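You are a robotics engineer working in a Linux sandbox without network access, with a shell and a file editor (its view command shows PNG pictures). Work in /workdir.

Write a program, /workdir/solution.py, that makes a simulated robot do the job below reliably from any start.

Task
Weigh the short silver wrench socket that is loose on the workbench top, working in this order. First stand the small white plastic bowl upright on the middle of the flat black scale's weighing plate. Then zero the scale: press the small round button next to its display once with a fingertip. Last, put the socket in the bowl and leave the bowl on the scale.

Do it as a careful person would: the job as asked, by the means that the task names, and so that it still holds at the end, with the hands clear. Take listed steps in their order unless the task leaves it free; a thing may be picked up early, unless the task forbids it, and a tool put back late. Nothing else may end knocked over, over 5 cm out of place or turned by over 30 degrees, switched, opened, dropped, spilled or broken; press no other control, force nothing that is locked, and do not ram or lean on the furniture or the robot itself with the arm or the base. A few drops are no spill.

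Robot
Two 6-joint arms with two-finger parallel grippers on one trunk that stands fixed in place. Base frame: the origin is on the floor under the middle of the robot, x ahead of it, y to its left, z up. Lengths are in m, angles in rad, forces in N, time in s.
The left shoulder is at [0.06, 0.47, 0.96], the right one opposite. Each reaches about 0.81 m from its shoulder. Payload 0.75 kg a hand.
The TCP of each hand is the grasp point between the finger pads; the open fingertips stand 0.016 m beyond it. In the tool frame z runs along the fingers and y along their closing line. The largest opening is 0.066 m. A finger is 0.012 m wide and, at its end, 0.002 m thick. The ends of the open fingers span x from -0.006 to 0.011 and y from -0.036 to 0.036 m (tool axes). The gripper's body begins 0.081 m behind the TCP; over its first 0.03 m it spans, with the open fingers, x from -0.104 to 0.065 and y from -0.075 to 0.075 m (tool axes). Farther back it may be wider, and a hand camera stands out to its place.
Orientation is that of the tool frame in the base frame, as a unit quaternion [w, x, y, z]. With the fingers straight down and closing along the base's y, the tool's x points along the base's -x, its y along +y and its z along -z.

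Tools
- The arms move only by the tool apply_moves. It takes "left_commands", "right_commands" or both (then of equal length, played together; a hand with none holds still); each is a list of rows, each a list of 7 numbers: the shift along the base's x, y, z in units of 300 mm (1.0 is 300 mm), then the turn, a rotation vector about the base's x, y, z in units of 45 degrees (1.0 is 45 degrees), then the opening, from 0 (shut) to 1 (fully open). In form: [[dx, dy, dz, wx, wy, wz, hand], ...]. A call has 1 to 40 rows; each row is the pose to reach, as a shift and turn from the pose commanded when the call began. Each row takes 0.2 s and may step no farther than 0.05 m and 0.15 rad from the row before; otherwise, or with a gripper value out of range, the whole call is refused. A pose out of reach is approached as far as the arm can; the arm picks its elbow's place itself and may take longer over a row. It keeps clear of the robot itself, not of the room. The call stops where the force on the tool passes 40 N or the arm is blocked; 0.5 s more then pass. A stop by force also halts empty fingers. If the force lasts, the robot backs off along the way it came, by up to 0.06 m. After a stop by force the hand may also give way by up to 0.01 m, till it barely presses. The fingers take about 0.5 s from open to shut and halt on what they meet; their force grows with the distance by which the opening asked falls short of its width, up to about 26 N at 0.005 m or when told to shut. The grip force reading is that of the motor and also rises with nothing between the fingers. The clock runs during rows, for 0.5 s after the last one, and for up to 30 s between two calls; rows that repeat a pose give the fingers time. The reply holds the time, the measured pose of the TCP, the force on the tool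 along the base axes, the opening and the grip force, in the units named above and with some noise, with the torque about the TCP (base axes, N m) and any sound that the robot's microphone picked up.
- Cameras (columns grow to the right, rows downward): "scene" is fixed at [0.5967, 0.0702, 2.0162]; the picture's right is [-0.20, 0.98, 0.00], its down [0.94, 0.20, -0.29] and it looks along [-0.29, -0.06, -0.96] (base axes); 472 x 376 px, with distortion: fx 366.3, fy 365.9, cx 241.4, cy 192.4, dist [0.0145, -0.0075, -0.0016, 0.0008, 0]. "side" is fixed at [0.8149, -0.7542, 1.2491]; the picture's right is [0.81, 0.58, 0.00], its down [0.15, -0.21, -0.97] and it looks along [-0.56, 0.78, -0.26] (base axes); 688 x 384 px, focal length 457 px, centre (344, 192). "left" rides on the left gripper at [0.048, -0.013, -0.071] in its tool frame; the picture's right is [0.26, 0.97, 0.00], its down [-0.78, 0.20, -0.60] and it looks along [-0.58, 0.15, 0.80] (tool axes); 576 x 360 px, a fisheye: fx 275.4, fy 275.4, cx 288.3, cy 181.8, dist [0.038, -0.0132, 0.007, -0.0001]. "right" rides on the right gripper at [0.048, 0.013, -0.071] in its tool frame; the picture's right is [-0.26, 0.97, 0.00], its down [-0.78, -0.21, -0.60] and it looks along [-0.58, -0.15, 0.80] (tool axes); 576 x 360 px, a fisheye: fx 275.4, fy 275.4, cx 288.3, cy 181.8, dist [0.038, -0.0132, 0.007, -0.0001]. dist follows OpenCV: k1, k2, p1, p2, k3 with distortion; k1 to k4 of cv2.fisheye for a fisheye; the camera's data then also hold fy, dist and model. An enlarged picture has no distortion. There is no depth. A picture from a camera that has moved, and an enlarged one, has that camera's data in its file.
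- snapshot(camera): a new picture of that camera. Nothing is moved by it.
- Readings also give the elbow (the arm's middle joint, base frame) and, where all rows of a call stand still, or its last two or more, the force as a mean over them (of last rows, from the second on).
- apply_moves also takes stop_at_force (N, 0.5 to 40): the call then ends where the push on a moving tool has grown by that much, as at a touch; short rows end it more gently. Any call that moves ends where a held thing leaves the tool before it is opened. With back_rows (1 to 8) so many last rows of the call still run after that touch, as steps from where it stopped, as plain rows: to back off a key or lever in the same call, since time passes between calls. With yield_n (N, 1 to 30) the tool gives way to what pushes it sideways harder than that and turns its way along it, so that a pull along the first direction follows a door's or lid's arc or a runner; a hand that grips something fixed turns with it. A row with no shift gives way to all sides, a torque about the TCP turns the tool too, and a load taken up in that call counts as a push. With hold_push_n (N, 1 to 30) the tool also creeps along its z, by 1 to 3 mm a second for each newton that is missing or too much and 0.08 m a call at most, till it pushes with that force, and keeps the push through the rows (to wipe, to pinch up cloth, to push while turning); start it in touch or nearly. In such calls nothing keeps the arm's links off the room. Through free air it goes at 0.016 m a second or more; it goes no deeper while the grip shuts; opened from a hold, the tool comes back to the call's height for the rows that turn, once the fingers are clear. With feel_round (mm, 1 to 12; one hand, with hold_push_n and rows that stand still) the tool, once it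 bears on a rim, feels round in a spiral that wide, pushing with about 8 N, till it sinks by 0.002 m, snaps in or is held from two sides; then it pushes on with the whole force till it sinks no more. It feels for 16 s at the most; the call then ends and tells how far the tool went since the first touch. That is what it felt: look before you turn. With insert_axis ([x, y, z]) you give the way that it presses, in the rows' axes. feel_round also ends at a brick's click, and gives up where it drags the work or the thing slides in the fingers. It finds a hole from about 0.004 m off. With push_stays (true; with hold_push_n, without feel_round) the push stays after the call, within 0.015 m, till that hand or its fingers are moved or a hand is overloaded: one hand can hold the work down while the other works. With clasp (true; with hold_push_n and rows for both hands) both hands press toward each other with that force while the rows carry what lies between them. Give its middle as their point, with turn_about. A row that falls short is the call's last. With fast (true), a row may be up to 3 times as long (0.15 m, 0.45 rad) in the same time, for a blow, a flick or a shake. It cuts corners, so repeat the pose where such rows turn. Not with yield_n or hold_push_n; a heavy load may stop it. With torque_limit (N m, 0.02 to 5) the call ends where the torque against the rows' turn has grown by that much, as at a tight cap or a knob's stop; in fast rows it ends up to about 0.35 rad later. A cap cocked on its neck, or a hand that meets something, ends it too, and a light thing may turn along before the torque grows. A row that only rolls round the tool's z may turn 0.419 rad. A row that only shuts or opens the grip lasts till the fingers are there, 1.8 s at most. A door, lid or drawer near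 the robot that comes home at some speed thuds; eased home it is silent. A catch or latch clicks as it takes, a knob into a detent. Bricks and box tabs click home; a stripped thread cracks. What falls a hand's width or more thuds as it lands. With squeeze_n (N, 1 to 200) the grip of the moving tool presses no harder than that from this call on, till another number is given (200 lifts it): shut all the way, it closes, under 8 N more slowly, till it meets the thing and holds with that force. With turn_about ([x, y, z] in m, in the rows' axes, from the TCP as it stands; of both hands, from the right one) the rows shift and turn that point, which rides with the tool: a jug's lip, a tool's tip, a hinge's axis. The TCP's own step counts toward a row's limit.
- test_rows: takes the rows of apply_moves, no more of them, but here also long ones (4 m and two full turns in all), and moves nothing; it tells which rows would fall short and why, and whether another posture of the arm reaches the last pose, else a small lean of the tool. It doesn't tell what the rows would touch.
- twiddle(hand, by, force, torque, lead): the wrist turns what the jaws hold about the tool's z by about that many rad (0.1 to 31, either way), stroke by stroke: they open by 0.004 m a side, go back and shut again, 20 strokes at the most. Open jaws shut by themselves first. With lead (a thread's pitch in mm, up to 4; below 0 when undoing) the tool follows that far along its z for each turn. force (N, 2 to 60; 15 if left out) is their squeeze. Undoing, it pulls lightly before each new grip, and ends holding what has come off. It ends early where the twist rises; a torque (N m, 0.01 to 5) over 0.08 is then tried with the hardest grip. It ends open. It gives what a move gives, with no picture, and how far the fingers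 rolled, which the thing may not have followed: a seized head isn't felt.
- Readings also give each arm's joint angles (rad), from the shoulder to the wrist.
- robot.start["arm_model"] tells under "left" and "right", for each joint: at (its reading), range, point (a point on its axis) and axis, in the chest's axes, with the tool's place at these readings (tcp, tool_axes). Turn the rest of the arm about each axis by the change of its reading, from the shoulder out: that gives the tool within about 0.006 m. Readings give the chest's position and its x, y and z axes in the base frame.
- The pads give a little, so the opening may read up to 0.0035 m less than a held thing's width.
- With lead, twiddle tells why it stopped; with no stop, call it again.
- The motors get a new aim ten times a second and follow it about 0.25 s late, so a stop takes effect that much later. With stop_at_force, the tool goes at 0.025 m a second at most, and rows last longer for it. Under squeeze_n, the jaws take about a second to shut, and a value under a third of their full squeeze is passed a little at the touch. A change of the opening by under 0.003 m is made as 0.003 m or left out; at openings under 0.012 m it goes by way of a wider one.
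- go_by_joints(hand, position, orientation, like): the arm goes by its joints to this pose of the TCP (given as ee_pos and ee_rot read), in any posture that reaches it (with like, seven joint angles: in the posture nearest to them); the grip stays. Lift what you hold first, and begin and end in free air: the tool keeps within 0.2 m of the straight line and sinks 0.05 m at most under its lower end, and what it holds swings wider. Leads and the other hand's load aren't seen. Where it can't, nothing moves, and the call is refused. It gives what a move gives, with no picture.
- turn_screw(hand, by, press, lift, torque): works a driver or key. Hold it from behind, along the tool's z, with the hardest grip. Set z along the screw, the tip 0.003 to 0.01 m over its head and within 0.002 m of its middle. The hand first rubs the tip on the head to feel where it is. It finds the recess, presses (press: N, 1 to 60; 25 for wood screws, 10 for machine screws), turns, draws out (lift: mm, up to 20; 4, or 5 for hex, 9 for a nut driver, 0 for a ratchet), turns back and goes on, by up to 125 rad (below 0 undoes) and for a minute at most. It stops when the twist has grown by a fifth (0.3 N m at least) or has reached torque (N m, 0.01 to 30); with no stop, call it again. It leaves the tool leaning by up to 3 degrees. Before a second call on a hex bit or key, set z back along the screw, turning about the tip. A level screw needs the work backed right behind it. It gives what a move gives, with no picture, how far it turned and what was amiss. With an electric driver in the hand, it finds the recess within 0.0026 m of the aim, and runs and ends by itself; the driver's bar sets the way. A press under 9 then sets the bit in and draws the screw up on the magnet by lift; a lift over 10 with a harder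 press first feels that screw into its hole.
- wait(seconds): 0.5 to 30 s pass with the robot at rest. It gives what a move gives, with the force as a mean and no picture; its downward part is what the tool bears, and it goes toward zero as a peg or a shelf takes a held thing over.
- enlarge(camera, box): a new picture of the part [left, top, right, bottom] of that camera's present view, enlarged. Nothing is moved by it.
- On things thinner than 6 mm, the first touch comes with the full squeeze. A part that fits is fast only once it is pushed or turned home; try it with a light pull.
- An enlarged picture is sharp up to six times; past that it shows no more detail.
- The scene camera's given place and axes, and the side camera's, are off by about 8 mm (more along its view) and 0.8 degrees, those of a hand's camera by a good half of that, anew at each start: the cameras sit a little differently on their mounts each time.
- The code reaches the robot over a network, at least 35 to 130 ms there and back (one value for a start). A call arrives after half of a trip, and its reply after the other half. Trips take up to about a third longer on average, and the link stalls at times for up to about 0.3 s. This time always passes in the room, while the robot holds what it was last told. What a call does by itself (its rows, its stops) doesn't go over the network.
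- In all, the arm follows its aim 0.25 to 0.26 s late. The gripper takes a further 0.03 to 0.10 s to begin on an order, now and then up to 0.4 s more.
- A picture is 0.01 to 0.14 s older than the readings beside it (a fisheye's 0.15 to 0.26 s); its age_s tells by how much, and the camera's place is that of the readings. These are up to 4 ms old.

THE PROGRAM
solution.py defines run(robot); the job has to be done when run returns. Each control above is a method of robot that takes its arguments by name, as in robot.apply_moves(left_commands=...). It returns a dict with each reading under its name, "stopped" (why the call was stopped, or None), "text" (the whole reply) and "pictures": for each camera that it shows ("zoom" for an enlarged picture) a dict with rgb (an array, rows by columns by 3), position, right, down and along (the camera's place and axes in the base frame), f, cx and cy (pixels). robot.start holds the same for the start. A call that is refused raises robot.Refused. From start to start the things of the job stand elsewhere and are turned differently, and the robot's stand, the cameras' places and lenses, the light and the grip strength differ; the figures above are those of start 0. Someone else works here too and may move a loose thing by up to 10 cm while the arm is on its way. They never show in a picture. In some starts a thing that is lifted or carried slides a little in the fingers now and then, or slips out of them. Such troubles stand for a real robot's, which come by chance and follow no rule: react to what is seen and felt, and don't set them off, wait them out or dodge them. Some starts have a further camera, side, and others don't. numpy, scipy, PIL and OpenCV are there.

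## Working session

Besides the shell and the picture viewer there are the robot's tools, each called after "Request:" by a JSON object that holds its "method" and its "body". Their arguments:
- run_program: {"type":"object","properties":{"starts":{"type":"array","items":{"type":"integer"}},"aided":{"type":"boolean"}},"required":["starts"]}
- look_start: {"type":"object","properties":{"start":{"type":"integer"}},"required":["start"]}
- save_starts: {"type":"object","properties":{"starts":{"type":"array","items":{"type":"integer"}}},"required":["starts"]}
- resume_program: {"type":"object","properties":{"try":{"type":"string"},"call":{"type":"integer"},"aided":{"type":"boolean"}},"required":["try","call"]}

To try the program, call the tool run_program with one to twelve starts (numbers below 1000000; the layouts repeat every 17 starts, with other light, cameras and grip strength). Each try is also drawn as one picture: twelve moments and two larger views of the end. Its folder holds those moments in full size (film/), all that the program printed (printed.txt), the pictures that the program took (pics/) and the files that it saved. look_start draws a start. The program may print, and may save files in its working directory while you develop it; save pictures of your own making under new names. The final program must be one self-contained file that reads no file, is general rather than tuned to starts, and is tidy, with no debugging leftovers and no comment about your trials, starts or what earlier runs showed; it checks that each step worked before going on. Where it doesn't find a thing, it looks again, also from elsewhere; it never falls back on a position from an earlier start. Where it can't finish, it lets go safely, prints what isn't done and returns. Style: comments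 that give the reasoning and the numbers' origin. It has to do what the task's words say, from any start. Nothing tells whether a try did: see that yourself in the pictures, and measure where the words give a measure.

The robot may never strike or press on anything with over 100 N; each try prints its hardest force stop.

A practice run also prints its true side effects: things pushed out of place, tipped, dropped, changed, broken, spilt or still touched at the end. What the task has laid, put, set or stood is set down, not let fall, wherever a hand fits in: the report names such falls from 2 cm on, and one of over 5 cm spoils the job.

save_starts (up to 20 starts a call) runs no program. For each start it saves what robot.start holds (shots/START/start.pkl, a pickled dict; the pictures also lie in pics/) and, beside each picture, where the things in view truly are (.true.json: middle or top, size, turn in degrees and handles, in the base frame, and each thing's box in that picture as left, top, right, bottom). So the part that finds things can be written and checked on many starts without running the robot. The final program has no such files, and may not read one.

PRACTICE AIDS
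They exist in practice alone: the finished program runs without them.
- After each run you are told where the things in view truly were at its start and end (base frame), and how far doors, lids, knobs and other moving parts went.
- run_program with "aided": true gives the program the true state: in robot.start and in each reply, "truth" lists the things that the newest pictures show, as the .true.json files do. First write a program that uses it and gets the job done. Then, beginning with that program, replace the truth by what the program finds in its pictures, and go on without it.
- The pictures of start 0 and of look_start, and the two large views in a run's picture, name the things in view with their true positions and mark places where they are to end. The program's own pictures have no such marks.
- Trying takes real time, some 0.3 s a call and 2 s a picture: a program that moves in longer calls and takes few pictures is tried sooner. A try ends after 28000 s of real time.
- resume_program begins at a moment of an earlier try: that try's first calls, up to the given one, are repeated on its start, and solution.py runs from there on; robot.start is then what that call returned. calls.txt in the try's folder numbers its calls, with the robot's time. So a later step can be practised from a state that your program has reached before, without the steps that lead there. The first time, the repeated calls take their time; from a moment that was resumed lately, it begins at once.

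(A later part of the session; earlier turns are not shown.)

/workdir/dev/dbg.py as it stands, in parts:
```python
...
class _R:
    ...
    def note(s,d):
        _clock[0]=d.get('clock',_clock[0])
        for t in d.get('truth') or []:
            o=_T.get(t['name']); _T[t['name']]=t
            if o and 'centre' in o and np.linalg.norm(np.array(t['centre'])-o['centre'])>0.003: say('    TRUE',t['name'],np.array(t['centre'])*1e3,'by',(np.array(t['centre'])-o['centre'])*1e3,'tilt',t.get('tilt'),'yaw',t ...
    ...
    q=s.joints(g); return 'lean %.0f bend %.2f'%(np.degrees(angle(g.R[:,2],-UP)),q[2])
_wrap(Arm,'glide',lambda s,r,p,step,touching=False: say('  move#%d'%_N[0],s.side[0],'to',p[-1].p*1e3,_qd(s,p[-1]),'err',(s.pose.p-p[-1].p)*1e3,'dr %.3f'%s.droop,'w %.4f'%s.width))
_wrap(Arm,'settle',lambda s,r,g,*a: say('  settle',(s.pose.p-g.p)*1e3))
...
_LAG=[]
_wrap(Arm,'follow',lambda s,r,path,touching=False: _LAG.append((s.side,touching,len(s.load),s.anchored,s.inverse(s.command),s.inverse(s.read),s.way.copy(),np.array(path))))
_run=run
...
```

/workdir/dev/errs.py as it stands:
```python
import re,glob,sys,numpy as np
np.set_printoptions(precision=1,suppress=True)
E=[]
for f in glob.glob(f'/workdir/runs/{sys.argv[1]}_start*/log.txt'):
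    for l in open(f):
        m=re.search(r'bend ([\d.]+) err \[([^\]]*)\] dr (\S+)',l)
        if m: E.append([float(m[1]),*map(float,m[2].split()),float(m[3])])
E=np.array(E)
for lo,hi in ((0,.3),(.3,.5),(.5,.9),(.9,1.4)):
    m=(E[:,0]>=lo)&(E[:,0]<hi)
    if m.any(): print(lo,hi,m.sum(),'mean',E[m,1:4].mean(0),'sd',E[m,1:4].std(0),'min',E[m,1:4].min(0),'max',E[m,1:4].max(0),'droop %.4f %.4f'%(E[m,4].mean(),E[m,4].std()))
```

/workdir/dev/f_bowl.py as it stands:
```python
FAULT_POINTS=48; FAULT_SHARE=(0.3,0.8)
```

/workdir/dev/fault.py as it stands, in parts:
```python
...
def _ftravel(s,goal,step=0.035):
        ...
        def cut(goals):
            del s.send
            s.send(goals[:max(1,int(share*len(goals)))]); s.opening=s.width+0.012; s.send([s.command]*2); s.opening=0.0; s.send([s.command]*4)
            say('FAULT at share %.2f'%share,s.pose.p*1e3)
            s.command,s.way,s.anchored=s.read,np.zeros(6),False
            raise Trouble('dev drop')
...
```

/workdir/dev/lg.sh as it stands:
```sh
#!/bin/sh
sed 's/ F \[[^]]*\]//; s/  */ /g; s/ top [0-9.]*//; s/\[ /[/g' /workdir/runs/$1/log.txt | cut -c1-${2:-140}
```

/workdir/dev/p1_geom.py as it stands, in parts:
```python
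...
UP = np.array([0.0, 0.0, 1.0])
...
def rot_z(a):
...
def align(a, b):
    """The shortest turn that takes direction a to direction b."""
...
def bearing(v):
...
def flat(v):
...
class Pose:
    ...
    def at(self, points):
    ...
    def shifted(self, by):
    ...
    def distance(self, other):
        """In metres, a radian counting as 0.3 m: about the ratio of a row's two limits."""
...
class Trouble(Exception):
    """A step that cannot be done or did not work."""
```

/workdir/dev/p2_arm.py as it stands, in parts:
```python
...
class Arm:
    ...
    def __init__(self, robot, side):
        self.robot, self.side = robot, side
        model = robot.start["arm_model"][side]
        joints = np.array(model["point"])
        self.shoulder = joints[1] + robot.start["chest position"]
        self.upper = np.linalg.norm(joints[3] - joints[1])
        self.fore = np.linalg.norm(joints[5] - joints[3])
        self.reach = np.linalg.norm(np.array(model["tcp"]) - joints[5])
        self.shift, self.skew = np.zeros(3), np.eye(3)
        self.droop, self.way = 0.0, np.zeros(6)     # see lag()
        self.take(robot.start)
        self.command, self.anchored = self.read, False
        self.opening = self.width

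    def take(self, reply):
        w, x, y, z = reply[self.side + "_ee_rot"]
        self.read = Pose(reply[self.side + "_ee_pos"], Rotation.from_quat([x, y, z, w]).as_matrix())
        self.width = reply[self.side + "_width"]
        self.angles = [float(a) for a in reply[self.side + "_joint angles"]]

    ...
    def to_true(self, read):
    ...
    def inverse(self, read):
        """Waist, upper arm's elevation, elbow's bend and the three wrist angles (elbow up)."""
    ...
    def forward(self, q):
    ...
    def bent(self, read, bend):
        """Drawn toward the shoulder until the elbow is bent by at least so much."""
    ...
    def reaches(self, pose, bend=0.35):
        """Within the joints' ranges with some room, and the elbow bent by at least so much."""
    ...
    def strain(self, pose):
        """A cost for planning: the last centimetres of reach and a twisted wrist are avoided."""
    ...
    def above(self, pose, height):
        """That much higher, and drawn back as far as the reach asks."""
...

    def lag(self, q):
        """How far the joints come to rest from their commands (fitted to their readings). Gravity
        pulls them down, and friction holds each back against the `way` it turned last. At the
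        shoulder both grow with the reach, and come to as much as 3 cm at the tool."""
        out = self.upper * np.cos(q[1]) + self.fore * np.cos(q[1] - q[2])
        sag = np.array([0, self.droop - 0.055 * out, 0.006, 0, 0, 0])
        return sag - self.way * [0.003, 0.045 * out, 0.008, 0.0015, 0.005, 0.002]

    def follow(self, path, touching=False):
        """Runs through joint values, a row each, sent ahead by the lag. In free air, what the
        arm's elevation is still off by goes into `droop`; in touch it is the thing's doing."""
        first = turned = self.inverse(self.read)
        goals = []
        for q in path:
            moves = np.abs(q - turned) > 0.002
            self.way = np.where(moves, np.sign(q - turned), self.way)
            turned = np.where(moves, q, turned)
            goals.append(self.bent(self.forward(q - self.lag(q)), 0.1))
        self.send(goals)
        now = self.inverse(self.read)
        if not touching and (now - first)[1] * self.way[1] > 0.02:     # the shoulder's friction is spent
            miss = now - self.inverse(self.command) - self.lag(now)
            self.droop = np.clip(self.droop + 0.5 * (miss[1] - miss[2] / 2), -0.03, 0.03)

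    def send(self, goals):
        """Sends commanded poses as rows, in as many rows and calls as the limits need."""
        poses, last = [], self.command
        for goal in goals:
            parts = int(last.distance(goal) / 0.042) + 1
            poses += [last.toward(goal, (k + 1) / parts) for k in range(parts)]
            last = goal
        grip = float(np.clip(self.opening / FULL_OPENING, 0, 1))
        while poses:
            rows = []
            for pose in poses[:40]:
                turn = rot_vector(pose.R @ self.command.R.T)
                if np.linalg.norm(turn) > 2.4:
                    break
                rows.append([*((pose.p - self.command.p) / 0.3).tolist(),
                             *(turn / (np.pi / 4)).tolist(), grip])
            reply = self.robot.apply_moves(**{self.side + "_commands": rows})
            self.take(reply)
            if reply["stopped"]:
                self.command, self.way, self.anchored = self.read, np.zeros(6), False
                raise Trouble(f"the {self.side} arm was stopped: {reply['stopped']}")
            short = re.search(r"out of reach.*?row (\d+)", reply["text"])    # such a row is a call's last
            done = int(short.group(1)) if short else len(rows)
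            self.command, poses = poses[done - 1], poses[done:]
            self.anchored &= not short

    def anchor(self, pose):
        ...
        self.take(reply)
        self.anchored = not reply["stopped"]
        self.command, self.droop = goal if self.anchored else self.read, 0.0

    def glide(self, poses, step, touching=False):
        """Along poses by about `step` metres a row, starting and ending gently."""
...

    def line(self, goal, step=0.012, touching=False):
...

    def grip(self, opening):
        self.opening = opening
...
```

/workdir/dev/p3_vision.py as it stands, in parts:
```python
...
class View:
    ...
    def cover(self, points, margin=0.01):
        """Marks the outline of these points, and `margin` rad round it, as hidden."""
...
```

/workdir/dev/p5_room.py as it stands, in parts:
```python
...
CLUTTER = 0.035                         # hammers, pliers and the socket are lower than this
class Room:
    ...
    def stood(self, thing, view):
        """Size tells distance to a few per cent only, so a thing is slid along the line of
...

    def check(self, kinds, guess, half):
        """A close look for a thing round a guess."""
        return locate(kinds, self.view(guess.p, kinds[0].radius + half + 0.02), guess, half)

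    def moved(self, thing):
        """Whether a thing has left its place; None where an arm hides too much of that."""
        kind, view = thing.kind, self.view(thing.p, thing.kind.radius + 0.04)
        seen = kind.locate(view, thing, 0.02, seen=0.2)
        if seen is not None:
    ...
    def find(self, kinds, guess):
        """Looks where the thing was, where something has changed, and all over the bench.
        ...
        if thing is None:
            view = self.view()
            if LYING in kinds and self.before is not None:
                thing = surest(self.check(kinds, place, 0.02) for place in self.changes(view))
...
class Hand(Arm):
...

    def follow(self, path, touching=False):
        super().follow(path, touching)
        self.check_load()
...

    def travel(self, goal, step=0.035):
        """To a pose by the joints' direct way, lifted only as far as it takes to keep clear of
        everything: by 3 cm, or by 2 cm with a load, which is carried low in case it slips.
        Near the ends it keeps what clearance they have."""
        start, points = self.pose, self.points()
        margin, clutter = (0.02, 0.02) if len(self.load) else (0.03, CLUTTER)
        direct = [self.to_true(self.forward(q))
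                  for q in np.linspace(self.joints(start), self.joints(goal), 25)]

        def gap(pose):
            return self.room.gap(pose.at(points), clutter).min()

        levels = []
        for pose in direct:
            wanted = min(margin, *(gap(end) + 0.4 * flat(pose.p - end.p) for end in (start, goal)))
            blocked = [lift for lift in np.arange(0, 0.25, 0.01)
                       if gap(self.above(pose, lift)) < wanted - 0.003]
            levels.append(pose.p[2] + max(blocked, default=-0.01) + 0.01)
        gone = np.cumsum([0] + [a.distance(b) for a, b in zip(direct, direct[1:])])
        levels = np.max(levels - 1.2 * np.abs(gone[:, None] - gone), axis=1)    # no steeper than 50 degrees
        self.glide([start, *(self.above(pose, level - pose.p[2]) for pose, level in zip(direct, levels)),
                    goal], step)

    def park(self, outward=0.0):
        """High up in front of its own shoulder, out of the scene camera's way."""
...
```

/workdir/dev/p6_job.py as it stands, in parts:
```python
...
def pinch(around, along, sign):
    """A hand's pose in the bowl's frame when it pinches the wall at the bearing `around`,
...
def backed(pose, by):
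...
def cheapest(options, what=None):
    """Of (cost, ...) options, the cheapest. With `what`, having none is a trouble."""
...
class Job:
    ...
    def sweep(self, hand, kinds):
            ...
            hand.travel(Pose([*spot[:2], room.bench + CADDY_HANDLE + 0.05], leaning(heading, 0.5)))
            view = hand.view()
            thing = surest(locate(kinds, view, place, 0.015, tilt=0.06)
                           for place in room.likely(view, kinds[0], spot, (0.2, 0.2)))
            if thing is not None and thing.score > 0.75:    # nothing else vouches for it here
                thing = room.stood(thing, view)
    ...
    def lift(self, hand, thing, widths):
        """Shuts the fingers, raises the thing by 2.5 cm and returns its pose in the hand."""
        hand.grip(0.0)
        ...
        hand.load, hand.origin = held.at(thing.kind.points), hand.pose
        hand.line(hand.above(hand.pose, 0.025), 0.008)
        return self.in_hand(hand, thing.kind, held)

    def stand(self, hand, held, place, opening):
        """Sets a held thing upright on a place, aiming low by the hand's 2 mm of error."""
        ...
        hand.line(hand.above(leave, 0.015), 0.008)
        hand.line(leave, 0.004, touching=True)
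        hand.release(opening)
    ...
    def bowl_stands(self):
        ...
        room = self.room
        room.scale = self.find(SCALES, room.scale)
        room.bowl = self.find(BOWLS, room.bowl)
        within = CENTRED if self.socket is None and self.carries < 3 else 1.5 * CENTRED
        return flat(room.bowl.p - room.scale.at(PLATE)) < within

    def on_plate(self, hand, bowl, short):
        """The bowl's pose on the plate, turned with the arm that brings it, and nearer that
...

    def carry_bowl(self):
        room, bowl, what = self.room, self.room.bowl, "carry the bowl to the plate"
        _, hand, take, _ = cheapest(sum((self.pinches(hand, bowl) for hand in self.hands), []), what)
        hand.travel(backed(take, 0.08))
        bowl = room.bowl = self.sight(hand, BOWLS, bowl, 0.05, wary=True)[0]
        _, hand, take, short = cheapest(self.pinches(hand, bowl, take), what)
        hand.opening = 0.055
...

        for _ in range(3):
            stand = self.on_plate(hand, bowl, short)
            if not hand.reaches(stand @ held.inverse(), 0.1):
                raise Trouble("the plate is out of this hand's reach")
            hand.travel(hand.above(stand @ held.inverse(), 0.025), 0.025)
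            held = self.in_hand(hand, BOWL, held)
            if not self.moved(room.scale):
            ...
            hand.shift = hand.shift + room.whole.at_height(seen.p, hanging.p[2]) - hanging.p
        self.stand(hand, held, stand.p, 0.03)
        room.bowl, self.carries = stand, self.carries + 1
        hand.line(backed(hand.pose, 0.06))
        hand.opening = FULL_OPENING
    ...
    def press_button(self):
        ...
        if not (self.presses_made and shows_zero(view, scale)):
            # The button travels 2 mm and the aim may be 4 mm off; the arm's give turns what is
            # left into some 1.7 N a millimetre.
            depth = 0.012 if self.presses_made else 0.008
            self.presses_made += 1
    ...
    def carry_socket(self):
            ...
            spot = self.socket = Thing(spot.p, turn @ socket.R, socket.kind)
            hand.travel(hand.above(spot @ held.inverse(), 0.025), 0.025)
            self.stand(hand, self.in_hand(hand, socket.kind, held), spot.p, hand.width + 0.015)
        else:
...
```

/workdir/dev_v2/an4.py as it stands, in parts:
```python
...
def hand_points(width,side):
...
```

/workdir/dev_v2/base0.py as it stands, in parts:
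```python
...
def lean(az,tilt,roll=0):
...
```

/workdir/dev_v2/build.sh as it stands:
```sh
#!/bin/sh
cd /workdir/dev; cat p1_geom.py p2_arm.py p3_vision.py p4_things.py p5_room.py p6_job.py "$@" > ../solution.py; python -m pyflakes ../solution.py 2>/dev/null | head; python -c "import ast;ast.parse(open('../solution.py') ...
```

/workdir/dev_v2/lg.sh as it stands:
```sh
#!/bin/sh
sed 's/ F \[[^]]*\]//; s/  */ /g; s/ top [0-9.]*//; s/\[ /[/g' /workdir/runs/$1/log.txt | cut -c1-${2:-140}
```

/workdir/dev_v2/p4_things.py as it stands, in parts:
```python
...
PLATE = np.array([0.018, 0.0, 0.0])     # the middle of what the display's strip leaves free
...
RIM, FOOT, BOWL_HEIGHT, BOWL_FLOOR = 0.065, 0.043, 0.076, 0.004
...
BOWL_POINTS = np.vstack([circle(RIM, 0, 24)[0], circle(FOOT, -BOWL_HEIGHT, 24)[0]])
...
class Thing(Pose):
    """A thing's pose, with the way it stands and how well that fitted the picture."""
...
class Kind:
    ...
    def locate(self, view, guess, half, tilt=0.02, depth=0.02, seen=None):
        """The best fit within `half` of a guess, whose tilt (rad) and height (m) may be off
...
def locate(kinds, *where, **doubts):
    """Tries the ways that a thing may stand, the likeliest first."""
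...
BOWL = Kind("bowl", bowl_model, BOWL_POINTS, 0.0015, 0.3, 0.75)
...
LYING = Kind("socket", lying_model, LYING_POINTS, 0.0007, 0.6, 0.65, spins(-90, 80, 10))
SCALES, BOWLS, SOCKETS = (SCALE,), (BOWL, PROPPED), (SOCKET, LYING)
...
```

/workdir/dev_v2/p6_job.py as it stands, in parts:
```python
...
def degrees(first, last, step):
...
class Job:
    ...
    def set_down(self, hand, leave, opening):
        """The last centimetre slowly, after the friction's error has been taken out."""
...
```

```bash
cd /workdir/dev; python - <<'EOF'
def sub(f,a,b,n=1):
    s=open(f).read(); assert s.count(a)==n,(f,a,s.count(a)); open(f,'w').write(s.replace(a,b))
f='p2_arm.py'
s=open(f).read()
a=s.index("    def lag(self"); b=s.index("    def send(self")
s=s[:a]+'''    def lag(self, q):
        """How far the joints come to rest from their commands (fitted to their readings). Gravity
        pulls them down, and friction holds each back against the `way` it turned last. At the
        shoulder both grow with the reach, and come to as much as 3 cm at the tool."""
        out = self.upper * np.cos(q[1]) + self.fore * np.cos(q[1] - q[2])
        sag = np.array([0, -0.055 * out, 0.006, 0, 0, 0])
        return sag - self.way * [0.003, 0.045 * out, 0.008, 0.0015, 0.005, 0.002]

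    def follow(self, path):
        """Runs through joint values, a row each, sent ahead by the lag. The first row only takes
        up the friction; otherwise the elbow would start before the shoulder, and the tool dip."""
        ways, turned = [], self.aim
        for q in path:
            moves = np.abs(q - turned) > 0.002
            ways.append(np.where(moves, np.sign(q - turned), ways[-1] if ways else self.way))
            turned = np.where(moves, q, turned)
        goals = []
        for q, self.way in zip([self.aim, *path], [ways[0], *ways]):
            goals.append(self.bent(self.forward(q - self.lag(q)), 0.1))
        self.aim = path[-1]
        self.send(goals)

'''+s[b:]
a=s.index("    def glide(self"); b=s.index("    def grip(self")
s=s[:a]+'''    def glide(self, poses, step):
        """Through poses by about `step` metres a row, starting and ending gently. Near full stretch
        the elbow turns far for little way, so a radian of it counts as a quarter of a metre."""
        joints = np.array([self.aim, *map(self.joints, poses)])
        gone = np.cumsum([0] + [max(self.forward(a).distance(self.forward(b)), 0.25 * abs(b - a)[2], 1e-9)
                                for a, b in zip(joints, joints[1:])])
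        t = np.linspace(0, 1, int(1.3 * gone[-1] / step) + 3)[1:]
        marks = gone[-1] * (t - 0.3 * np.sin(2 * np.pi * t) / (2 * np.pi))
        self.follow(np.column_stack([np.interp(marks, gone, q) for q in joints.T]))

    def move(self, goal, step=0.012):
        """A short way; over some centimetres the joints' own path is straight to a millimetre."""
        self.glide([goal], step)

    def settle(self, goal, within):
        """Aims beyond a pose by what the friction has left of the way to it."""
        miss = goal.p - self.pose.p
        if np.linalg.norm(miss) > within:
            self.move(goal.shifted(0.7 * miss))

'''+s[b:]
open(f,'w').write(s)
sub(f,'''        self.droop, self.way = 0.0, np.zeros(6)     # see lag()
        self.take(robot.start)
        self.command, self.anchored = self.read, False
        self.opening = self.width
''','''        self.take(robot.start)
        self.restart(self.read, False)
        self.opening = self.width

    def restart(self, command, anchored):
        """`command` is the pose that the next rows count from, `aim` where the joints are meant to be."""
        self.command, self.anchored = command, anchored
        self.aim, self.way = self.inverse(self.bent(self.read, 0.2)), np.zeros(6)
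''')
sub(f,"                self.command, self.way, self.anchored = self.read, np.zeros(6), False\n","                self.restart(self.read, False)\n")
sub(f,'''        self.anchored = not reply["stopped"]
        self.command, self.droop = goal if self.anchored else self.read, 0.0
''','''        self.restart(self.read if reply["stopped"] else goal, not reply["stopped"])
''')
f='p5_room.py'
sub(f,'''    def follow(self, path, touching=False):
        super().follow(path, touching)''','''    def follow(self, path):
        super().follow(path)''')
s=open(f).read()
a=s.index("    def travel(self"); b=s.index("    def park(self")
s=s[:a]+'''    def travel(self, goal, step=0.035):
        """To a pose by the joints' direct way, lifted only as far as it takes to keep 3 cm clear of
        everything, so that a load which slips has no long fall. Near the ends it keeps what
        clearance they have."""
        points, clutter = self.points(), 0.02 if len(self.load) else CLUTTER
        direct = [self.to_true(self.forward(q)) for q in np.linspace(self.aim, self.joints(goal), 25)]

        def gap(pose):
            return self.room.gap(pose.at(points), clutter).min()

        levels, ends = [], [(end.p, gap(end)) for end in (direct[0], goal)]
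        for pose in direct:
            wanted = min(0.03, *(clear + 0.4 * flat(pose.p - p) for p, clear in ends))
            blocked = [lift for lift in np.arange(0, 0.25, 0.005)
                       if gap(self.above(pose, lift)) < wanted - 0.003]
            levels.append(pose.p[2] + max(blocked, default=-0.005) + 0.005)
        gone = np.cumsum([0] + [a.distance(b) for a, b in zip(direct, direct[1:])])
        levels = np.max(levels - 1.2 * np.abs(gone[:, None] - gone), axis=1)    # no steeper than 50 degrees
        self.glide([*(self.above(pose, level - pose.p[2]) for pose, level in zip(direct, levels)), goal], step)

'''+s[b:]
open(f,'w').write(s)
sub(f,'''    def check(self, kinds, guess, half):
        """A close look for a thing round a guess."""
        return locate(kinds, self.view(guess.p, kinds[0].radius + half + 0.02), guess, half)
''','''    def cover_bowl(self, view, kind, margin=0.005):
        """Marks what the bowl hides in a picture in which something else is looked for."""
        if self.bowl is not None and kind not in BOWLS:
            view.cover(self.bowl.at(BOWL_POINTS), margin)
        return view

    def check(self, kinds, guess, half, **doubts):
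        """A close look for a thing round a guess."""
        view = self.cover_bowl(self.view(guess.p, kinds[0].radius + half + 0.02), kinds[0])
        return locate(kinds, view, guess, half, **doubts)
''')
sub(f,'''        kind, view = thing.kind, self.view(thing.p, thing.kind.radius + 0.04)
''','''        kind = thing.kind
        view = self.cover_bowl(self.view(thing.p, kind.radius + 0.04), kind)
''')
sub(f,'''            view = self.view()
            if LYING''','''            view = self.cover_bowl(self.view(), kinds[0])
            if LYING''')
sub(f,", half, **doubts):\n        \"\"\"A close",", half):\n        \"\"\"A close"); sub(f,"guess, half, **doubts)","guess, half)")
f='p6_job.py'
s=open(f).read().replace("hand.line(","hand.move(").replace(", touching=True","")
open(f,'w').write(s)
sub(f,'''        view = hand.view()
        if kinds is not BOWLS and self.room.bowl is not None:
            view.cover(self.room.bowl.at(BOWL_POINTS), 0.04)
''','''        view = self.room.cover_bowl(hand.view(), kinds[0], 0.04)
''')
sub(f,'''            view = hand.view()
            thing = surest''','''            view = room.cover_bowl(hand.view(), kinds[0], 0.04)
            thing = surest''')
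sub(f,'''        room.scale = self.find(SCALES, room.scale)
        room.bowl = self.find(BOWLS, room.bowl)
''','''        room.bowl = self.find(BOWLS, room.bowl)         # first, as it may hide much of the scale
        room.scale = self.find(SCALES, room.scale)
        room.bowl = room.stood(room.bowl, room.whole)
''')
s=open(f).read()
a=s.index("    def on_plate(self"); b=s.index("    def carry_bowl(self")
s=s[:a]+'''    def on_plate(self, hand, bowl, grasp, bend=0.35):
        """How short of the plate's middle a hand must stay with this grasp, and the bowl's pose
        there, turned with the arm; or None. The other hand can then make up the rest. Up to 5 cm
        short, the bowl stands safely and keeps off the button."""
        p = self.room.scale.at(PLATE) + BOWL_HEIGHT * UP
        heading = bearing(p - hand.shoulder)
        R = rot_z(heading - bearing(bowl.p - hand.shoulder)) @ align(bowl.R[:, 2], UP) @ bowl.R
        for short in np.arange(0, 0.051, 0.005):
            stand = Thing(p - short * rot_z(heading)[:, 0], R, BOWL)
            if hand.reaches(stand @ grasp, bend):
                return short, stand
        return None

    def pinches(self, hand, bowl, like=None):
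        """Upright fingers hold best, the camera sees most from the high side, and a centimetre
        short of the middle counts as much as 20 degrees of lean."""
        points = hand_points(hand.side, 0.05)
        for way in itertools.product(degrees(0, 345, 15), degrees(-40, 40, 10), (-1, 1)):
            grasp = pinch(*way)
            take = bowl @ grasp
            end = (hand.reaches(take) and hand.reaches(backed(take, 0.08), 0.2)
                   and self.on_plate(hand, bowl, grasp))
            if end and end[0] < 0.036:
                leave = end[1] @ grasp
                if min(self.room.gap(pose.at(points)).min() for pose in (take, leave)) > 0.006:
                    yield (3 * abs(way[1]) - take.R[2, 0] + hand.strain(take) + hand.strain(leave)
                           + 100 * end[0] + (10 * take.distance(like) if like else 0)), hand, take

'''+s[b:]
open(f,'w').write(s)
sub(f,"_, hand, take, _ = cheapest(sum((self.pinches(hand, bowl) for hand in self.hands), []), what)","_, hand, take = cheapest((way for hand in self.hands for way in self.pinches(hand, bowl)), what)")
sub(f,"_, hand, take, short = cheapest(","_, hand, take = cheapest(")
sub(f,'''        for _ in range(3):
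            stand = self.on_plate(hand, bowl, short)
            if not hand.reaches(stand @ held.inverse(), 0.1):
                raise Trouble("the plate is out of this hand's reach")
            hand.travel(hand.above(stand @ held.inverse(), 0.025), 0.025)
            held''','''        def stand():
            end = self.on_plate(hand, hand.pose @ held, held.inverse(), 0.2)
            if end is None:
                raise Trouble(f"the plate is out of the {hand.side} hand's reach")
            return end[1]

        for _ in range(3):
            hand.travel(hand.above(stand() @ held.inverse(), 0.03), 0.025)
            held''')
sub(f,'''        self.stand(hand, held, stand.p, 0.03)
        room.bowl, self.carries = stand, self.carries + 1
''','''        bowl = stand()
        self.set_down(hand, held, bowl.p, 0.03)
        room.bowl, self.carries = bowl, self.carries + 1
''')
sub(f,"def stand(self, hand, held, place, opening)","def set_down(self, hand, held, place, opening)")
sub(f,"self.stand(hand, self.in_hand","self.set_down(hand, self.in_hand")
sub(f,"depth = 0.012 if self.presses_made else 0.008","depth = 0.015 if self.presses_made else 0.012")
sub(f,'''            # The button travels 2 mm and the aim may be 4 mm off; the arm's give turns what is
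            # left into some 1.7 N a millimetre.''','''            # The button travels 2 mm and the aim may be 3 mm off. The arm's give turns what is left
            # into 1 to 2 N a millimetre; at long reach the button's spring needs 7 mm of that.''')
sub(f,"raises the thing by 2.5 cm","raises the thing by 3 cm"); sub(f,"hand.above(hand.pose, 0.025), 0.008","hand.above(hand.pose, 0.03), 0.008")
sub(f,"hand.above(spot @ held.inverse(), 0.025), 0.025","hand.above(spot @ held.inverse(), 0.03), 0.025")
f='dbg.py'
sub(f,"lambda s,r,p,step,touching=False:","lambda s,r,p,step:"); sub(f,"'dr %.3f'%s.droop,","'F',np.array(_F0.get(s.side)),")
sub(f,"        _clock[0]=d.get('clock',_clock[0])\n","        _clock[0]=d.get('clock',_clock[0]); _F0.update({k:d[k+'_contact_force'] for k in ('left','right') if k+'_contact_force' in d})\n")
sub(f,"_T={};","_T={}; _F0={};")
sub(f,"lambda s,r,path,touching=False: _LAG.append((s.side,touching,","lambda s,r,path: _LAG.append((s.side,False,")
sub('fault.py',"s.command,s.way,s.anchored=s.read,np.zeros(6),False","s.restart(s.read,False)")
sub('errs.py',r"\] dr (\S+)'",r"\]()'"); sub('errs.py',",float(m[3])]",",0]")
EOF
grep -n "hand.move\|hand.above(hand.pose" p6_job.py; ./build.sh dbg.py fault.py f_bowl.py
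```

```text
131:        hand.move(hand.above(hand.pose, 0.03), 0.008)
138:        hand.move(hand.above(leave, 0.015), 0.008)
139:        hand.move(leave, 0.004)
188:        hand.move(backed(take, 0.04))
190:        hand.move(take, 0.008)
218:        hand.move(backed(hand.pose, 0.06))
254:        hand.move(press.shifted(0.025 * UP))
262:            hand.move(press.shifted(-depth * UP), 0.004)
263:            hand.move(press.shifted(0.03 * UP), 0.008)
266:        hand.move(hand.above(hand.pose, 0.04))
346:        hand.move(hand.above(backed(take, 0.02), 0.015))
349:        hand.move(take, 0.006)
365:            hand.move(hand.above(leave, 0.018), 0.008)
366:            hand.move(leave, 0.004)
368:        hand.move(hand.above(hand.pose, 0.09), 0.01)
394:                    hand.move(hand.above(hand.pose, 0.02))
396:                    hand.move(hand.origin, 0.005)
402:                hand.move(hand.above(hand.pose, 0.07))
```

Request:
{"method": "run_program", "body": {"starts": [18,20,22,23,25,26], "aided": true}}

```text
start 18: the program ran to its end; ended at 151 s after 106 calls; force stops 0; side effects: none; picture: runs/015_start18/film.png
truly, at the start (base frame, m): plastic bowl middle [0.431, 0.132, 0.938], turned 100.0 degrees; parts scale pan top [0.488, -0.06, 0.918], turned -90.0 degrees; parts scale tare button middle [0.384, -0.115, 0.919], slid to -0.0 (shut 0.0, open 0.002); socket middle [0.532, -0.309, 0.92], turned 131.0 degrees; parts scale middle [0.47, -0.06, 0.909], turned -90.0 degrees; woodworking vise jaw middle [0.275, -0.32, 0.835], slid to 0.0 (shut -0.12, open 0.044); green mat middle [0.515, -0.36, 0.904], turned -90.0 degrees; ball-peen hammer middle [0.568, 0.475, 0.913], turned -6.0 degrees; woodworking vise handle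 middle [0.222, -0.324, 0.741], turned to 0.0 degrees (shut 0.0, open 360.0)
truly, at the end (base frame, m): plastic bowl middle [0.484, -0.061, 0.956], turned 92.0 degrees; parts scale pan top [0.488, -0.06, 0.918], turned -90.0 degrees; parts scale tare button middle [0.384, -0.115, 0.919], slid to -0.0 (shut 0.0, open 0.002); socket middle [0.493, -0.051, 0.936], turned 157.0 degrees; pliers jaw middle [0.473, -0.573, 0.908], turned to 0.0 degrees (shut 0.0, open 28.0); combination pliers middle [0.475, -0.593, 0.908], turned -8.0 degrees; woodworking vise jaw middle [0.275, -0.32, 0.835], slid to 0.0 (shut -0.12, open 0.044); green mat middle [0.515, -0.36, 0.904], turned -90.0 degrees; woodworking vise handle middle [0.222, -0.324, 0.741], turned to 0.0 degrees (shut 0.0, open 360.0)
truly, parts that move: parts scale tare button slides from 0 (shut) to 2 (open) mm: -0 at the start, -0 to 2 on the way, -0 at the end; woodworking vise jaw slides from -120 (shut) to 44 (open) mm: 0 at the start, 0 to 0 on the way, 0 at the end; woodworking vise handle turns from 0 (shut) to 360 (open) degrees: 0 at the start, 0 to 0 on the way, 0 at the end; pliers jaw turns from 0 (shut) to 28 (open) degrees: 0 at the start, 0 to 0 on the way, 0 at the end; right top bench drawer slides from 0 (shut) to 451 (open) mm: 0 at the start, 0 to 0 on the way, 0 at the end
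Trouble: dev drop.
Done: the socket is in the bowl, on the scale that was zeroed with that bowl.

start 20: the program ran to its end; ended at 179 s after 125 calls; force stops 0; side effects: socket was let fall 2 cm into its place; picture: runs/015_start20/film.png
truly, at the start (base frame, m): plastic bowl middle [0.512, 0.129, 0.938], turned -105.0 degrees; parts scale pan top [0.588, -0.06, 0.918], turned -90.0 degrees; parts scale tare button middle [0.484, -0.115, 0.919], slid to -0.0 (shut 0.0, open 0.002); socket middle [0.661, -0.343, 0.92], turned -164.0 degrees; woodworking vise jaw middle [0.375, -0.32, 0.835], slid to 0.0 (shut -0.12, open 0.044); parts scale middle [0.57, -0.06, 0.909], turned -90.0 degrees; woodworking vise handle middle [0.322, -0.324, 0.741], turned to 0.0 degrees (shut 0.0, open 360.0); green mat middle [0.615, -0.36, 0.904], turned -90.0 degrees
truly, at the end (base frame, m): plastic bowl middle [0.586, -0.062, 0.956], turned -111.0 degrees; parts scale pan top [0.588, -0.06, 0.918], turned -90.0 degrees; parts scale tare button middle [0.484, -0.115, 0.919], slid to -0.0 (shut 0.0, open 0.002); socket middle [0.594, -0.055, 0.936], turned -141.0 degrees; woodworking vise jaw middle [0.375, -0.32, 0.835], slid to 0.0 (shut -0.12, open 0.044); pliers jaw middle [0.573, -0.573, 0.908], turned to 0.0 degrees (shut 0.0, open 28.0); combination pliers middle [0.575, -0.593, 0.908], turned -8.0 degrees; woodworking vise handle middle [0.322, -0.324, 0.741], turned to 0.0 degrees (shut 0.0, open 360.0)
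truly, parts that move: parts scale tare button slides from 0 (shut) to 2 (open) mm: -0 at the start, -0 to 2 on the way, -0 at the end; woodworking vise jaw slides from -120 (shut) to 44 (open) mm: 0 at the start, 0 to 0 on the way, 0 at the end; woodworking vise handle turns from 0 (shut) to 360 (open) degrees: 0 at the start, 0 to 0 on the way, 0 at the end; pliers jaw turns from 0 (shut) to 28 (open) degrees: 0 at the start, 0 to 0 on the way, 0 at the end; right top bench drawer slides from 0 (shut) to 451 (open) mm: 0 at the start, 0 to 0 on the way, 0 at the end
Trouble: no hand can carry the bowl to the plate.
Trouble: the bowl has been moved.
Trouble: dev drop.
Done: the socket is in the bowl, on the scale that was zeroed with that bowl.

start 22: the program ran to its end; ended at 158 s after 114 calls; force stops 0; side effects: none; picture: runs/015_start22/film.png
truly, at the start (base frame, m): plastic bowl middle [0.477, 0.134, 0.938], turned 83.0 degrees; parts scale pan top [0.538, -0.06, 0.918], turned -90.0 degrees; parts scale tare button middle [0.434, -0.115, 0.919], slid to -0.0 (shut 0.0, open 0.002); socket middle [0.613, -0.349, 0.92], turned -170.0 degrees; parts scale middle [0.52, -0.06, 0.909], turned -90.0 degrees; woodworking vise jaw middle [0.325, -0.32, 0.835], slid to 0.0 (shut -0.12, open 0.044)
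truly, at the end (base frame, m): plastic bowl middle [0.537, -0.06, 0.956], turned 83.0 degrees; parts scale pan top [0.538, -0.06, 0.918], turned -90.0 degrees; parts scale tare button middle [0.434, -0.115, 0.919], slid to -0.0 (shut 0.0, open 0.002); socket middle [0.551, -0.047, 0.936], turned -142.0 degrees; woodworking vise jaw middle [0.325, -0.32, 0.835], slid to 0.0 (shut -0.12, open 0.044); pliers jaw middle [0.523, -0.573, 0.908], turned to 0.0 degrees (shut 0.0, open 28.0); combination pliers middle [0.525, -0.593, 0.908], turned -8.0 degrees; green mat middle [0.565, -0.36, 0.904], turned -90.0 degrees; woodworking vise handle middle [0.272, -0.324, 0.741], turned to 0.0 degrees (shut 0.0, open 360.0)
truly, parts that move: parts scale tare button slides from 0 (shut) to 2 (open) mm: -0 at the start, -0 to 2 on the way, -0 at the end; woodworking vise jaw slides from -120 (shut) to 44 (open) mm: 0 at the start, 0 to 0 on the way, 0 at the end; pliers jaw turns from 0 (shut) to 28 (open) degrees: 0 at the start, 0 to 0 on the way, 0 at the end; woodworking vise handle turns from 0 (shut) to 360 (open) degrees: 0 at the start, 0 to 0 on the way, 0 at the end; right top bench drawer slides from 0 (shut) to 451 (open) mm: 0 at the start, 0 to 0 on the way, 0 at the end
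Trouble: the bowl has been moved.
Trouble: dev drop.
Done: the socket is in the bowl, on the scale that was zeroed with that bowl.

start 23: the program ran to its end; ended at 135 s after 104 calls; force stops 0; side effects: none; picture: runs/015_start23/film.png
truly, at the start (base frame, m): plastic bowl middle [0.434, 0.258, 0.938], turned 94.0 degrees; parts scale pan top [0.488, 0.09, 0.918], turned -90.0 degrees; parts scale tare button middle [0.384, 0.035, 0.919], slid to -0.0 (shut 0.0, open 0.002); socket middle [0.474, -0.132, 0.92], turned 71.0 degrees; combination pliers middle [0.475, -0.443, 0.908], turned -8.0 degrees; pliers jaw middle [0.473, -0.423, 0.908], turned to 0.0 degrees (shut 0.0, open 28.0); parts scale middle [0.47, 0.09, 0.909], turned -90.0 degrees; green mat middle [0.515, -0.21, 0.904], turned -90.0 degrees; sandpaper sheet middle [0.612, -0.627, 0.903], its own corners [[0.482, -0.541, 0.903], [0.622, -0.783, 0.903], [0.743, -0.713, 0.903], [0.603, -0.471, 0.903]], 100% lying open; wooden lath middle [0.63, -0.61, 0.913], turned -78.0 degrees; woodworking vise jaw middle [0.275, -0.17, 0.835], slid to 0.0 (shut -0.12, open 0.044)
truly, at the end (base frame, m): plastic bowl middle [0.488, 0.089, 0.956], turned 83.0 degrees; parts scale pan top [0.488, 0.09, 0.918], turned -90.0 degrees; parts scale tare button middle [0.384, 0.035, 0.919], slid to -0.0 (shut 0.0, open 0.002); socket middle [0.491, 0.087, 0.936], turned 82.0 degrees; pliers jaw middle [0.473, -0.423, 0.908], turned to 0.0 degrees (shut 0.0, open 28.0); combination pliers middle [0.475, -0.443, 0.908], turned -8.0 degrees; woodworking vise jaw middle [0.275, -0.17, 0.835], slid to 0.0 (shut -0.12, open 0.044); green mat middle [0.515, -0.21, 0.904], turned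 -90.0 degrees
truly, parts that move: parts scale tare button slides from 0 (shut) to 2 (open) mm: -0 at the start, -0 to 2 on the way, -0 at the end; pliers jaw turns from 0 (shut) to 28 (open) degrees: 0 at the start, 0 to 0 on the way, 0 at the end; woodworking vise jaw slides from -120 (shut) to 44 (open) mm: 0 at the start, 0 to 0 on the way, 0 at the end; right top bench drawer slides from 0 (shut) to 451 (open) mm: 0 at the start, 0 to 0 on the way, 0 at the end; woodworking vise handle turns from 0 (shut) to 360 (open) degrees: 0 at the start, 0 to 0 on the way, 0 at the end
Trouble: dev drop.
Done: the socket is in the bowl, on the scale that was zeroed with that bowl.

start 25: the program ran to its end; ended at 165 s after 107 calls; force stops 0; side effects: none; picture: runs/015_start25/film.png
truly, at the start (base frame, m): plastic bowl middle [0.453, 0.124, 0.938], turned 26.0 degrees; parts scale pan top [0.538, -0.06, 0.918], turned -90.0 degrees; parts scale tare button middle [0.434, -0.115, 0.919], slid to -0.0 (shut 0.0, open 0.002); socket middle [0.588, -0.306, 0.92], turned 120.0 degrees; parts scale middle [0.52, -0.06, 0.909], turned -90.0 degrees; woodworking vise jaw middle [0.325, -0.32, 0.835], slid to 0.0 (shut -0.12, open 0.044)
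truly, at the end (base frame, m): plastic bowl middle [0.537, -0.06, 0.956], turned 6.0 degrees; parts scale pan top [0.538, -0.06, 0.918], turned -90.0 degrees; parts scale tare button middle [0.434, -0.115, 0.919], slid to -0.0 (shut 0.0, open 0.002); socket middle [0.546, -0.052, 0.936], turned 135.0 degrees; woodworking vise jaw middle [0.325, -0.32, 0.835], slid to 0.0 (shut -0.12, open 0.044); pliers jaw middle [0.523, -0.573, 0.908], turned to 0.0 degrees (shut 0.0, open 28.0); combination pliers middle [0.525, -0.593, 0.908], turned -8.0 degrees; green mat middle [0.565, -0.36, 0.904], turned -90.0 degrees; woodworking vise handle middle [0.272, -0.324, 0.741], turned to 0.0 degrees (shut 0.0, open 360.0)
truly, parts that move: parts scale tare button slides from 0 (shut) to 2 (open) mm: -0 at the start, -0 to 2 on the way, -0 at the end; woodworking vise jaw slides from -120 (shut) to 44 (open) mm: 0 at the start, 0 to 0 on the way, 0 at the end; pliers jaw turns from 0 (shut) to 28 (open) degrees: 0 at the start, 0 to 0 on the way, 0 at the end; woodworking vise handle turns from 0 (shut) to 360 (open) degrees: 0 at the start, 0 to 0 on the way, 0 at the end; right top bench drawer slides from 0 (shut) to 451 (open) mm: 0 at the start, 0 to 0 on the way, 0 at the end
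Trouble: dev drop.
Done: the socket is in the bowl, on the scale that was zeroed with that bowl.

start 26: the program ran to its end; ended at 216 s after 161 calls; force stops 0; side effects: none; picture: runs/015_start26/film.png
truly, at the start (base frame, m): plastic bowl middle [0.442, 0.288, 0.938], turned 174.0 degrees; parts scale pan top [0.488, 0.09, 0.918], turned -90.0 degrees; parts scale tare button middle [0.384, 0.035, 0.919], slid to -0.0 (shut 0.0, open 0.002); socket middle [0.552, -0.254, 0.92], turned -53.0 degrees; combination pliers middle [0.475, -0.443, 0.908], turned -8.0 degrees; pliers jaw middle [0.473, -0.423, 0.908], turned to 0.0 degrees (shut 0.0, open 28.0); parts scale middle [0.47, 0.09, 0.909], turned -90.0 degrees; green mat middle [0.515, -0.21, 0.904], turned -90.0 degrees; sandpaper sheet middle [0.612, -0.627, 0.903], its own corners [[0.482, -0.541, 0.903], [0.622, -0.783, 0.903], [0.743, -0.713, 0.903], [0.603, -0.471, 0.903]], 100% lying open; wooden lath middle [0.63, -0.61, 0.913], turned -78.0 degrees; woodworking vise jaw middle [0.275, -0.17, 0.835], slid to 0.0 (shut -0.12, open 0.044)
truly, at the end (base frame, m): plastic bowl middle [0.487, 0.087, 0.956], turned 149.0 degrees; parts scale pan top [0.488, 0.09, 0.918], turned -90.0 degrees; parts scale tare button middle [0.384, 0.035, 0.919], slid to -0.0 (shut 0.0, open 0.002); socket middle [0.494, 0.081, 0.936], turned -20.0 degrees; combination pliers middle [0.475, -0.443, 0.908], turned -8.0 degrees; pliers jaw middle [0.473, -0.423, 0.908], turned to 0.0 degrees (shut 0.0, open 28.0); woodworking vise jaw middle [0.275, -0.17, 0.835], slid to 0.0 (shut -0.12, open 0.044); green mat middle [0.515, -0.21, 0.904], turned -90.0 degrees
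truly, parts that move: parts scale tare button slides from 0 (shut) to 2 (open) mm: -0 at the start, -0 to 2 on the way, -0 at the end; pliers jaw turns from 0 (shut) to 28 (open) degrees: 0 at the start, 0 to 0 on the way, 0 at the end; woodworking vise jaw slides from -120 (shut) to 44 (open) mm: 0 at the start, 0 to 0 on the way, 0 at the end; woodworking vise handle turns from 0 (shut) to 360 (open) degrees: 0 at the start, 0 to 0 on the way, 0 at the end
Trouble: the bowl is not where it was.
Trouble: dev drop.
Trouble: no hand can carry the bowl to the plate.
Trouble: no hand can carry the bowl to the plate.
Trouble: the socket has been moved.
Done: the socket is in the bowl, on the scale that was zeroed with that bowl.
```

```bash
cd /workdir/dev; python errs.py 015; for s in 20 22; do ./lg.sh 015_start$s 140 | grep -B4 -A0 "has been moved"; done; echo; ./lg.sh 015_start26 140 | grep -E "TRUE|PRINT|FAULT|plan carry|bowl hand|find bowl|adjust|moved" | head -50; for r in /workdir/runs/015_start*; do grep -B5 -m1 "zero? " $r/log.txt | grep "move#" | head -1 | sed 's/  */ /g' ; done
```

```text
0 0.3 5 mean [-0.2 -0.3 -1. ] sd [1.  0.9 2.6] min [-1.7 -1.8 -4.6] max [0.9 0.9 2.6] droop 0.0000 0.0000
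0.3 0.5 24 mean [-0.2 -0.1 -0.2] sd [0.9 1.1 4.3] min [-1.8 -2.3 -7.9] max [1.7 2.2 9.1] droop 0.0000 0.0000
0.5 0.9 73 mean [-0.3 -0.2  0.9] sd [0.9 1.  4.9] min [-2.7 -3.3 -6.5] max [ 1.6  1.8 33.1] droop 0.0000 0.0000
0.9 1.4 55 mean [-0.4  0.1  1.2] sd [0.8 0.9 3.1] min [-1.9 -1.7 -2.4] max [ 2.5  2.5 10.3] droop 0.0000 0.0000
 28.3 move#18 l to [413.5 148.7 1035. ] lean 43 bend 1.64 err [-1. -0.3 -0.6] w 0.0660
 29.4 locate#20 bowl hand OK seen 0.53 match 0.98 -guess [59.7 -1.5 -0.2] tilt 3.0 -true [-1.5 4.3 7.7] 0
 29.4 locate#21 bowl scene NONE seen 1.00 match 0.35 -guess [21.5 -16.3 -6. ] tilt 0.0 -true [-39.8 -10.5 1.9] 0
 29.4 moved? bowl True
 29.4 PRINT Trouble: the bowl has been moved.
 17.7 TRUE plastic bowl [517. 92. 938.] by [17. -19. 0.] tilt 0 yaw 83.0
 17.7 locate#13 bowl hand OK seen 0.56 match 0.98 -guess [44.8 -43.3 3.3] tilt 3.1 -true [-2.2 4.6 -8.2] 0
 17.7 locate#14 bowl scene NONE seen 1.00 match 0.19 -guess [14.9 -9.8 12.1] tilt 0.0 -true [-32.1 38. 0.6] 0
 17.7 moved? bowl True
 17.7 PRINT Trouble: the bowl has been moved.

 6.4 find bowl [461.9 267.7 993.8]
 6.4 plan carry the bowl to the plate [0.2628, 'left'] 0.2s
 13.4 locate#13 bowl hand OK seen 0.68 match 1.00 -guess [-21.6 21. -16.9] tilt 2.3 -true [-1.6 0.7 0.9] 0
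 13.4 moved? bowl False
 13.4 adjust l [17.8 -21.1 14.3] [0. -2.3 0. ]
 13.4 plan carry the bowl to the plate [0.2467, 'left'] 0.2s
 16.4 TRUE plastic bowl [474. 233. 938.] by [32. -55. 0.] tilt 0 yaw 174.0
 17.5 locate#17 bowl hand NONE seen 0.63 match 0.51 -guess [1.8 22.9 5.8] tilt 3.9 -true [-10.2 57.6 23.7] 0
 17.5 PRINT Trouble: the bowl is not where it was.
 24.6 find bowl [493. 212.6 993.8]
 24.6 plan carry the bowl to the plate [0.2044, 'left'] 0.2s
 30.9 locate#26 bowl hand OK seen 0.92 match 0.98 -guess [0.1 -1.3 -0.9] tilt 0.7 -true [19. -21.7 16.9] 0
 30.9 moved? bowl False
 30.9 adjust l [18.3 -18.9 16.2] [-0.6 -2. 0. ]
 30.9 plan carry the bowl to the plate [0.2271, 'left'] 0.2s
 34.6 locate#30 bowl hand OK seen 0.87 match 0.97 -guess [-0.9 0.6 -0.3] tilt 0.1 -true [18.1 -19.8 17.6] 0
 34.6 adjust l [19.2 -19.6 16.6] [-0.6 -1.8 0. ]
 40.6 TRUE plastic bowl [473. 232. 969.] by [-2. 1. 30.] tilt 1 yaw 171.0
 41.8 locate#35 bowl hand OK seen 0.56 match 1.00 -guess [0.9 -2.2 -0.4] tilt 0.7 -true [19.5 -20.3 17.7] 1
 43.3 TRUE plastic bowl [479. 211. 974.] by [6. -21. 5.] tilt 1 yaw 170.0
 45.4 TRUE plastic bowl [479. 213. 948.] by [0. 2. -26.] tilt 14 yaw 170.0
 46.8 FAULT at share 0.32 [444.3 160.6 1028.1]
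 46.8 PRINT Trouble: dev drop.
 55.5 find bowl [786. -198. 993.8]
 55.5 PRINT Trouble: no hand can carry the bowl to the plate.
 55.5 find bowl [785.6 -198.1 993.8]
 55.5 PRINT Trouble: no hand can carry the bowl to the plate.
 55.5 find bowl [496.8 198.5 993.8]
 55.5 plan carry the bowl to the plate [0.2373, 'left'] 0.2s
 63.4 locate#56 bowl hand NONE seen 0.90 match 0.74 -guess [0.7 -0.5 8.6] tilt 10.5 -true [18.5 -14.9 16.4] 14
 63.4 moved? bowl False
 63.4 adjust l [19.2 -19.6 16.6] [-0.6 -1.8 0. ]
 63.4 plan carry the bowl to the plate [1.1269, 'left'] 0.2s
 68.0 locate#60 bowl hand OK seen 0.87 match 0.99 -guess [0. 0.4 -0.4] tilt 14.2 -true [19.8 -11.6 16.7] 14
 68.0 adjust l [19.5 -19.7 17.5] [-0.7 -1.5 -0.1]
 72.0 TRUE plastic bowl [483. 206. 951.] by [4. -7. 3.] tilt 10 yaw 159.0
 74.3 TRUE plastic bowl [482. 207. 978.] by [-1. 1. 27.] tilt 11 yaw 159.0
 75.4 locate#65 bowl hand OK seen 0.49 match 0.98 -guess [4. -8.8 2.2] tilt 10.9 -true [19.9 -13. 17.5] 11
 78.6 TRUE plastic bowl [486. 93. 979.] by [4. -114. 0.] tilt 4 yaw 150.0
 79.7 locate#68 bowl hand OK seen 0.52 match 1.00 -guess [0.8 1.5 -4.7] tilt 3.8 -true [21. -21.8 18.2] 4
 79.7 moved? scale False
 82.7 TRUE plastic bowl [488. 86. 969.] by [2. -7. -10.] tilt 0 yaw 149.0
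 84.7 TRUE plastic bowl [487. 87. 956.] by [-1. 1. -13.] tilt 0 yaw 149.0
 93.2 find bowl [505. 67.3 1011.8]
 98.9 moved? bowl False
100.2 moved? scale False
100.2 adjust l [18.7 -20.1 17.2] [-0.7 -0.2 1.5]
103.5 adjust l [19.3 -20.1 17.7] [-0.8 0.7 1.5]
103.5 moved? bowl False
111.1 adjust l [19.4 -20.3 17.6] [-0.7 0.8 1.6]
 98.5 move#68 r to [ 395.3 -124.8 925.5] lean 5 bend 1.27 err [ 0.8 -0.2 9.4] F [ 2.3 4.1 21.8] w 0.0000
124.4 move#85 r to [ 478. -138.1 933. ] lean 5 bend 0.75 err [0.6 0.2 9.6] F [22.4 17.2 6.3] w 0.0000
104.7 move#75 r to [ 430.6 -109.8 913.6] lean 5 bend 1.05 err [ 0.9 -0.5 10.1] F [ 6.8 3.9 20.3] w 0.0000
 81.3 move#66 l to [407.7 28.2 921.1] lean 5 bend 0.91 err [-0.1 -0.7 9.8] F [ 6.4 -8.6 21.4] w 0.0000
109.8 move#69 r to [ 430. -119.4 913.9] lean 5 bend 1.08 err [ 0.7 -0.6 9.3] F [ 8.5 6. 18.9] w 0.0000
107.6 move#87 l to [404.6 18.5 943. ] lean 10 bend 1.00 err [-0.3 -1.3 10.3] F [ 7.5 -9.7 19.3] w 0.0000
```

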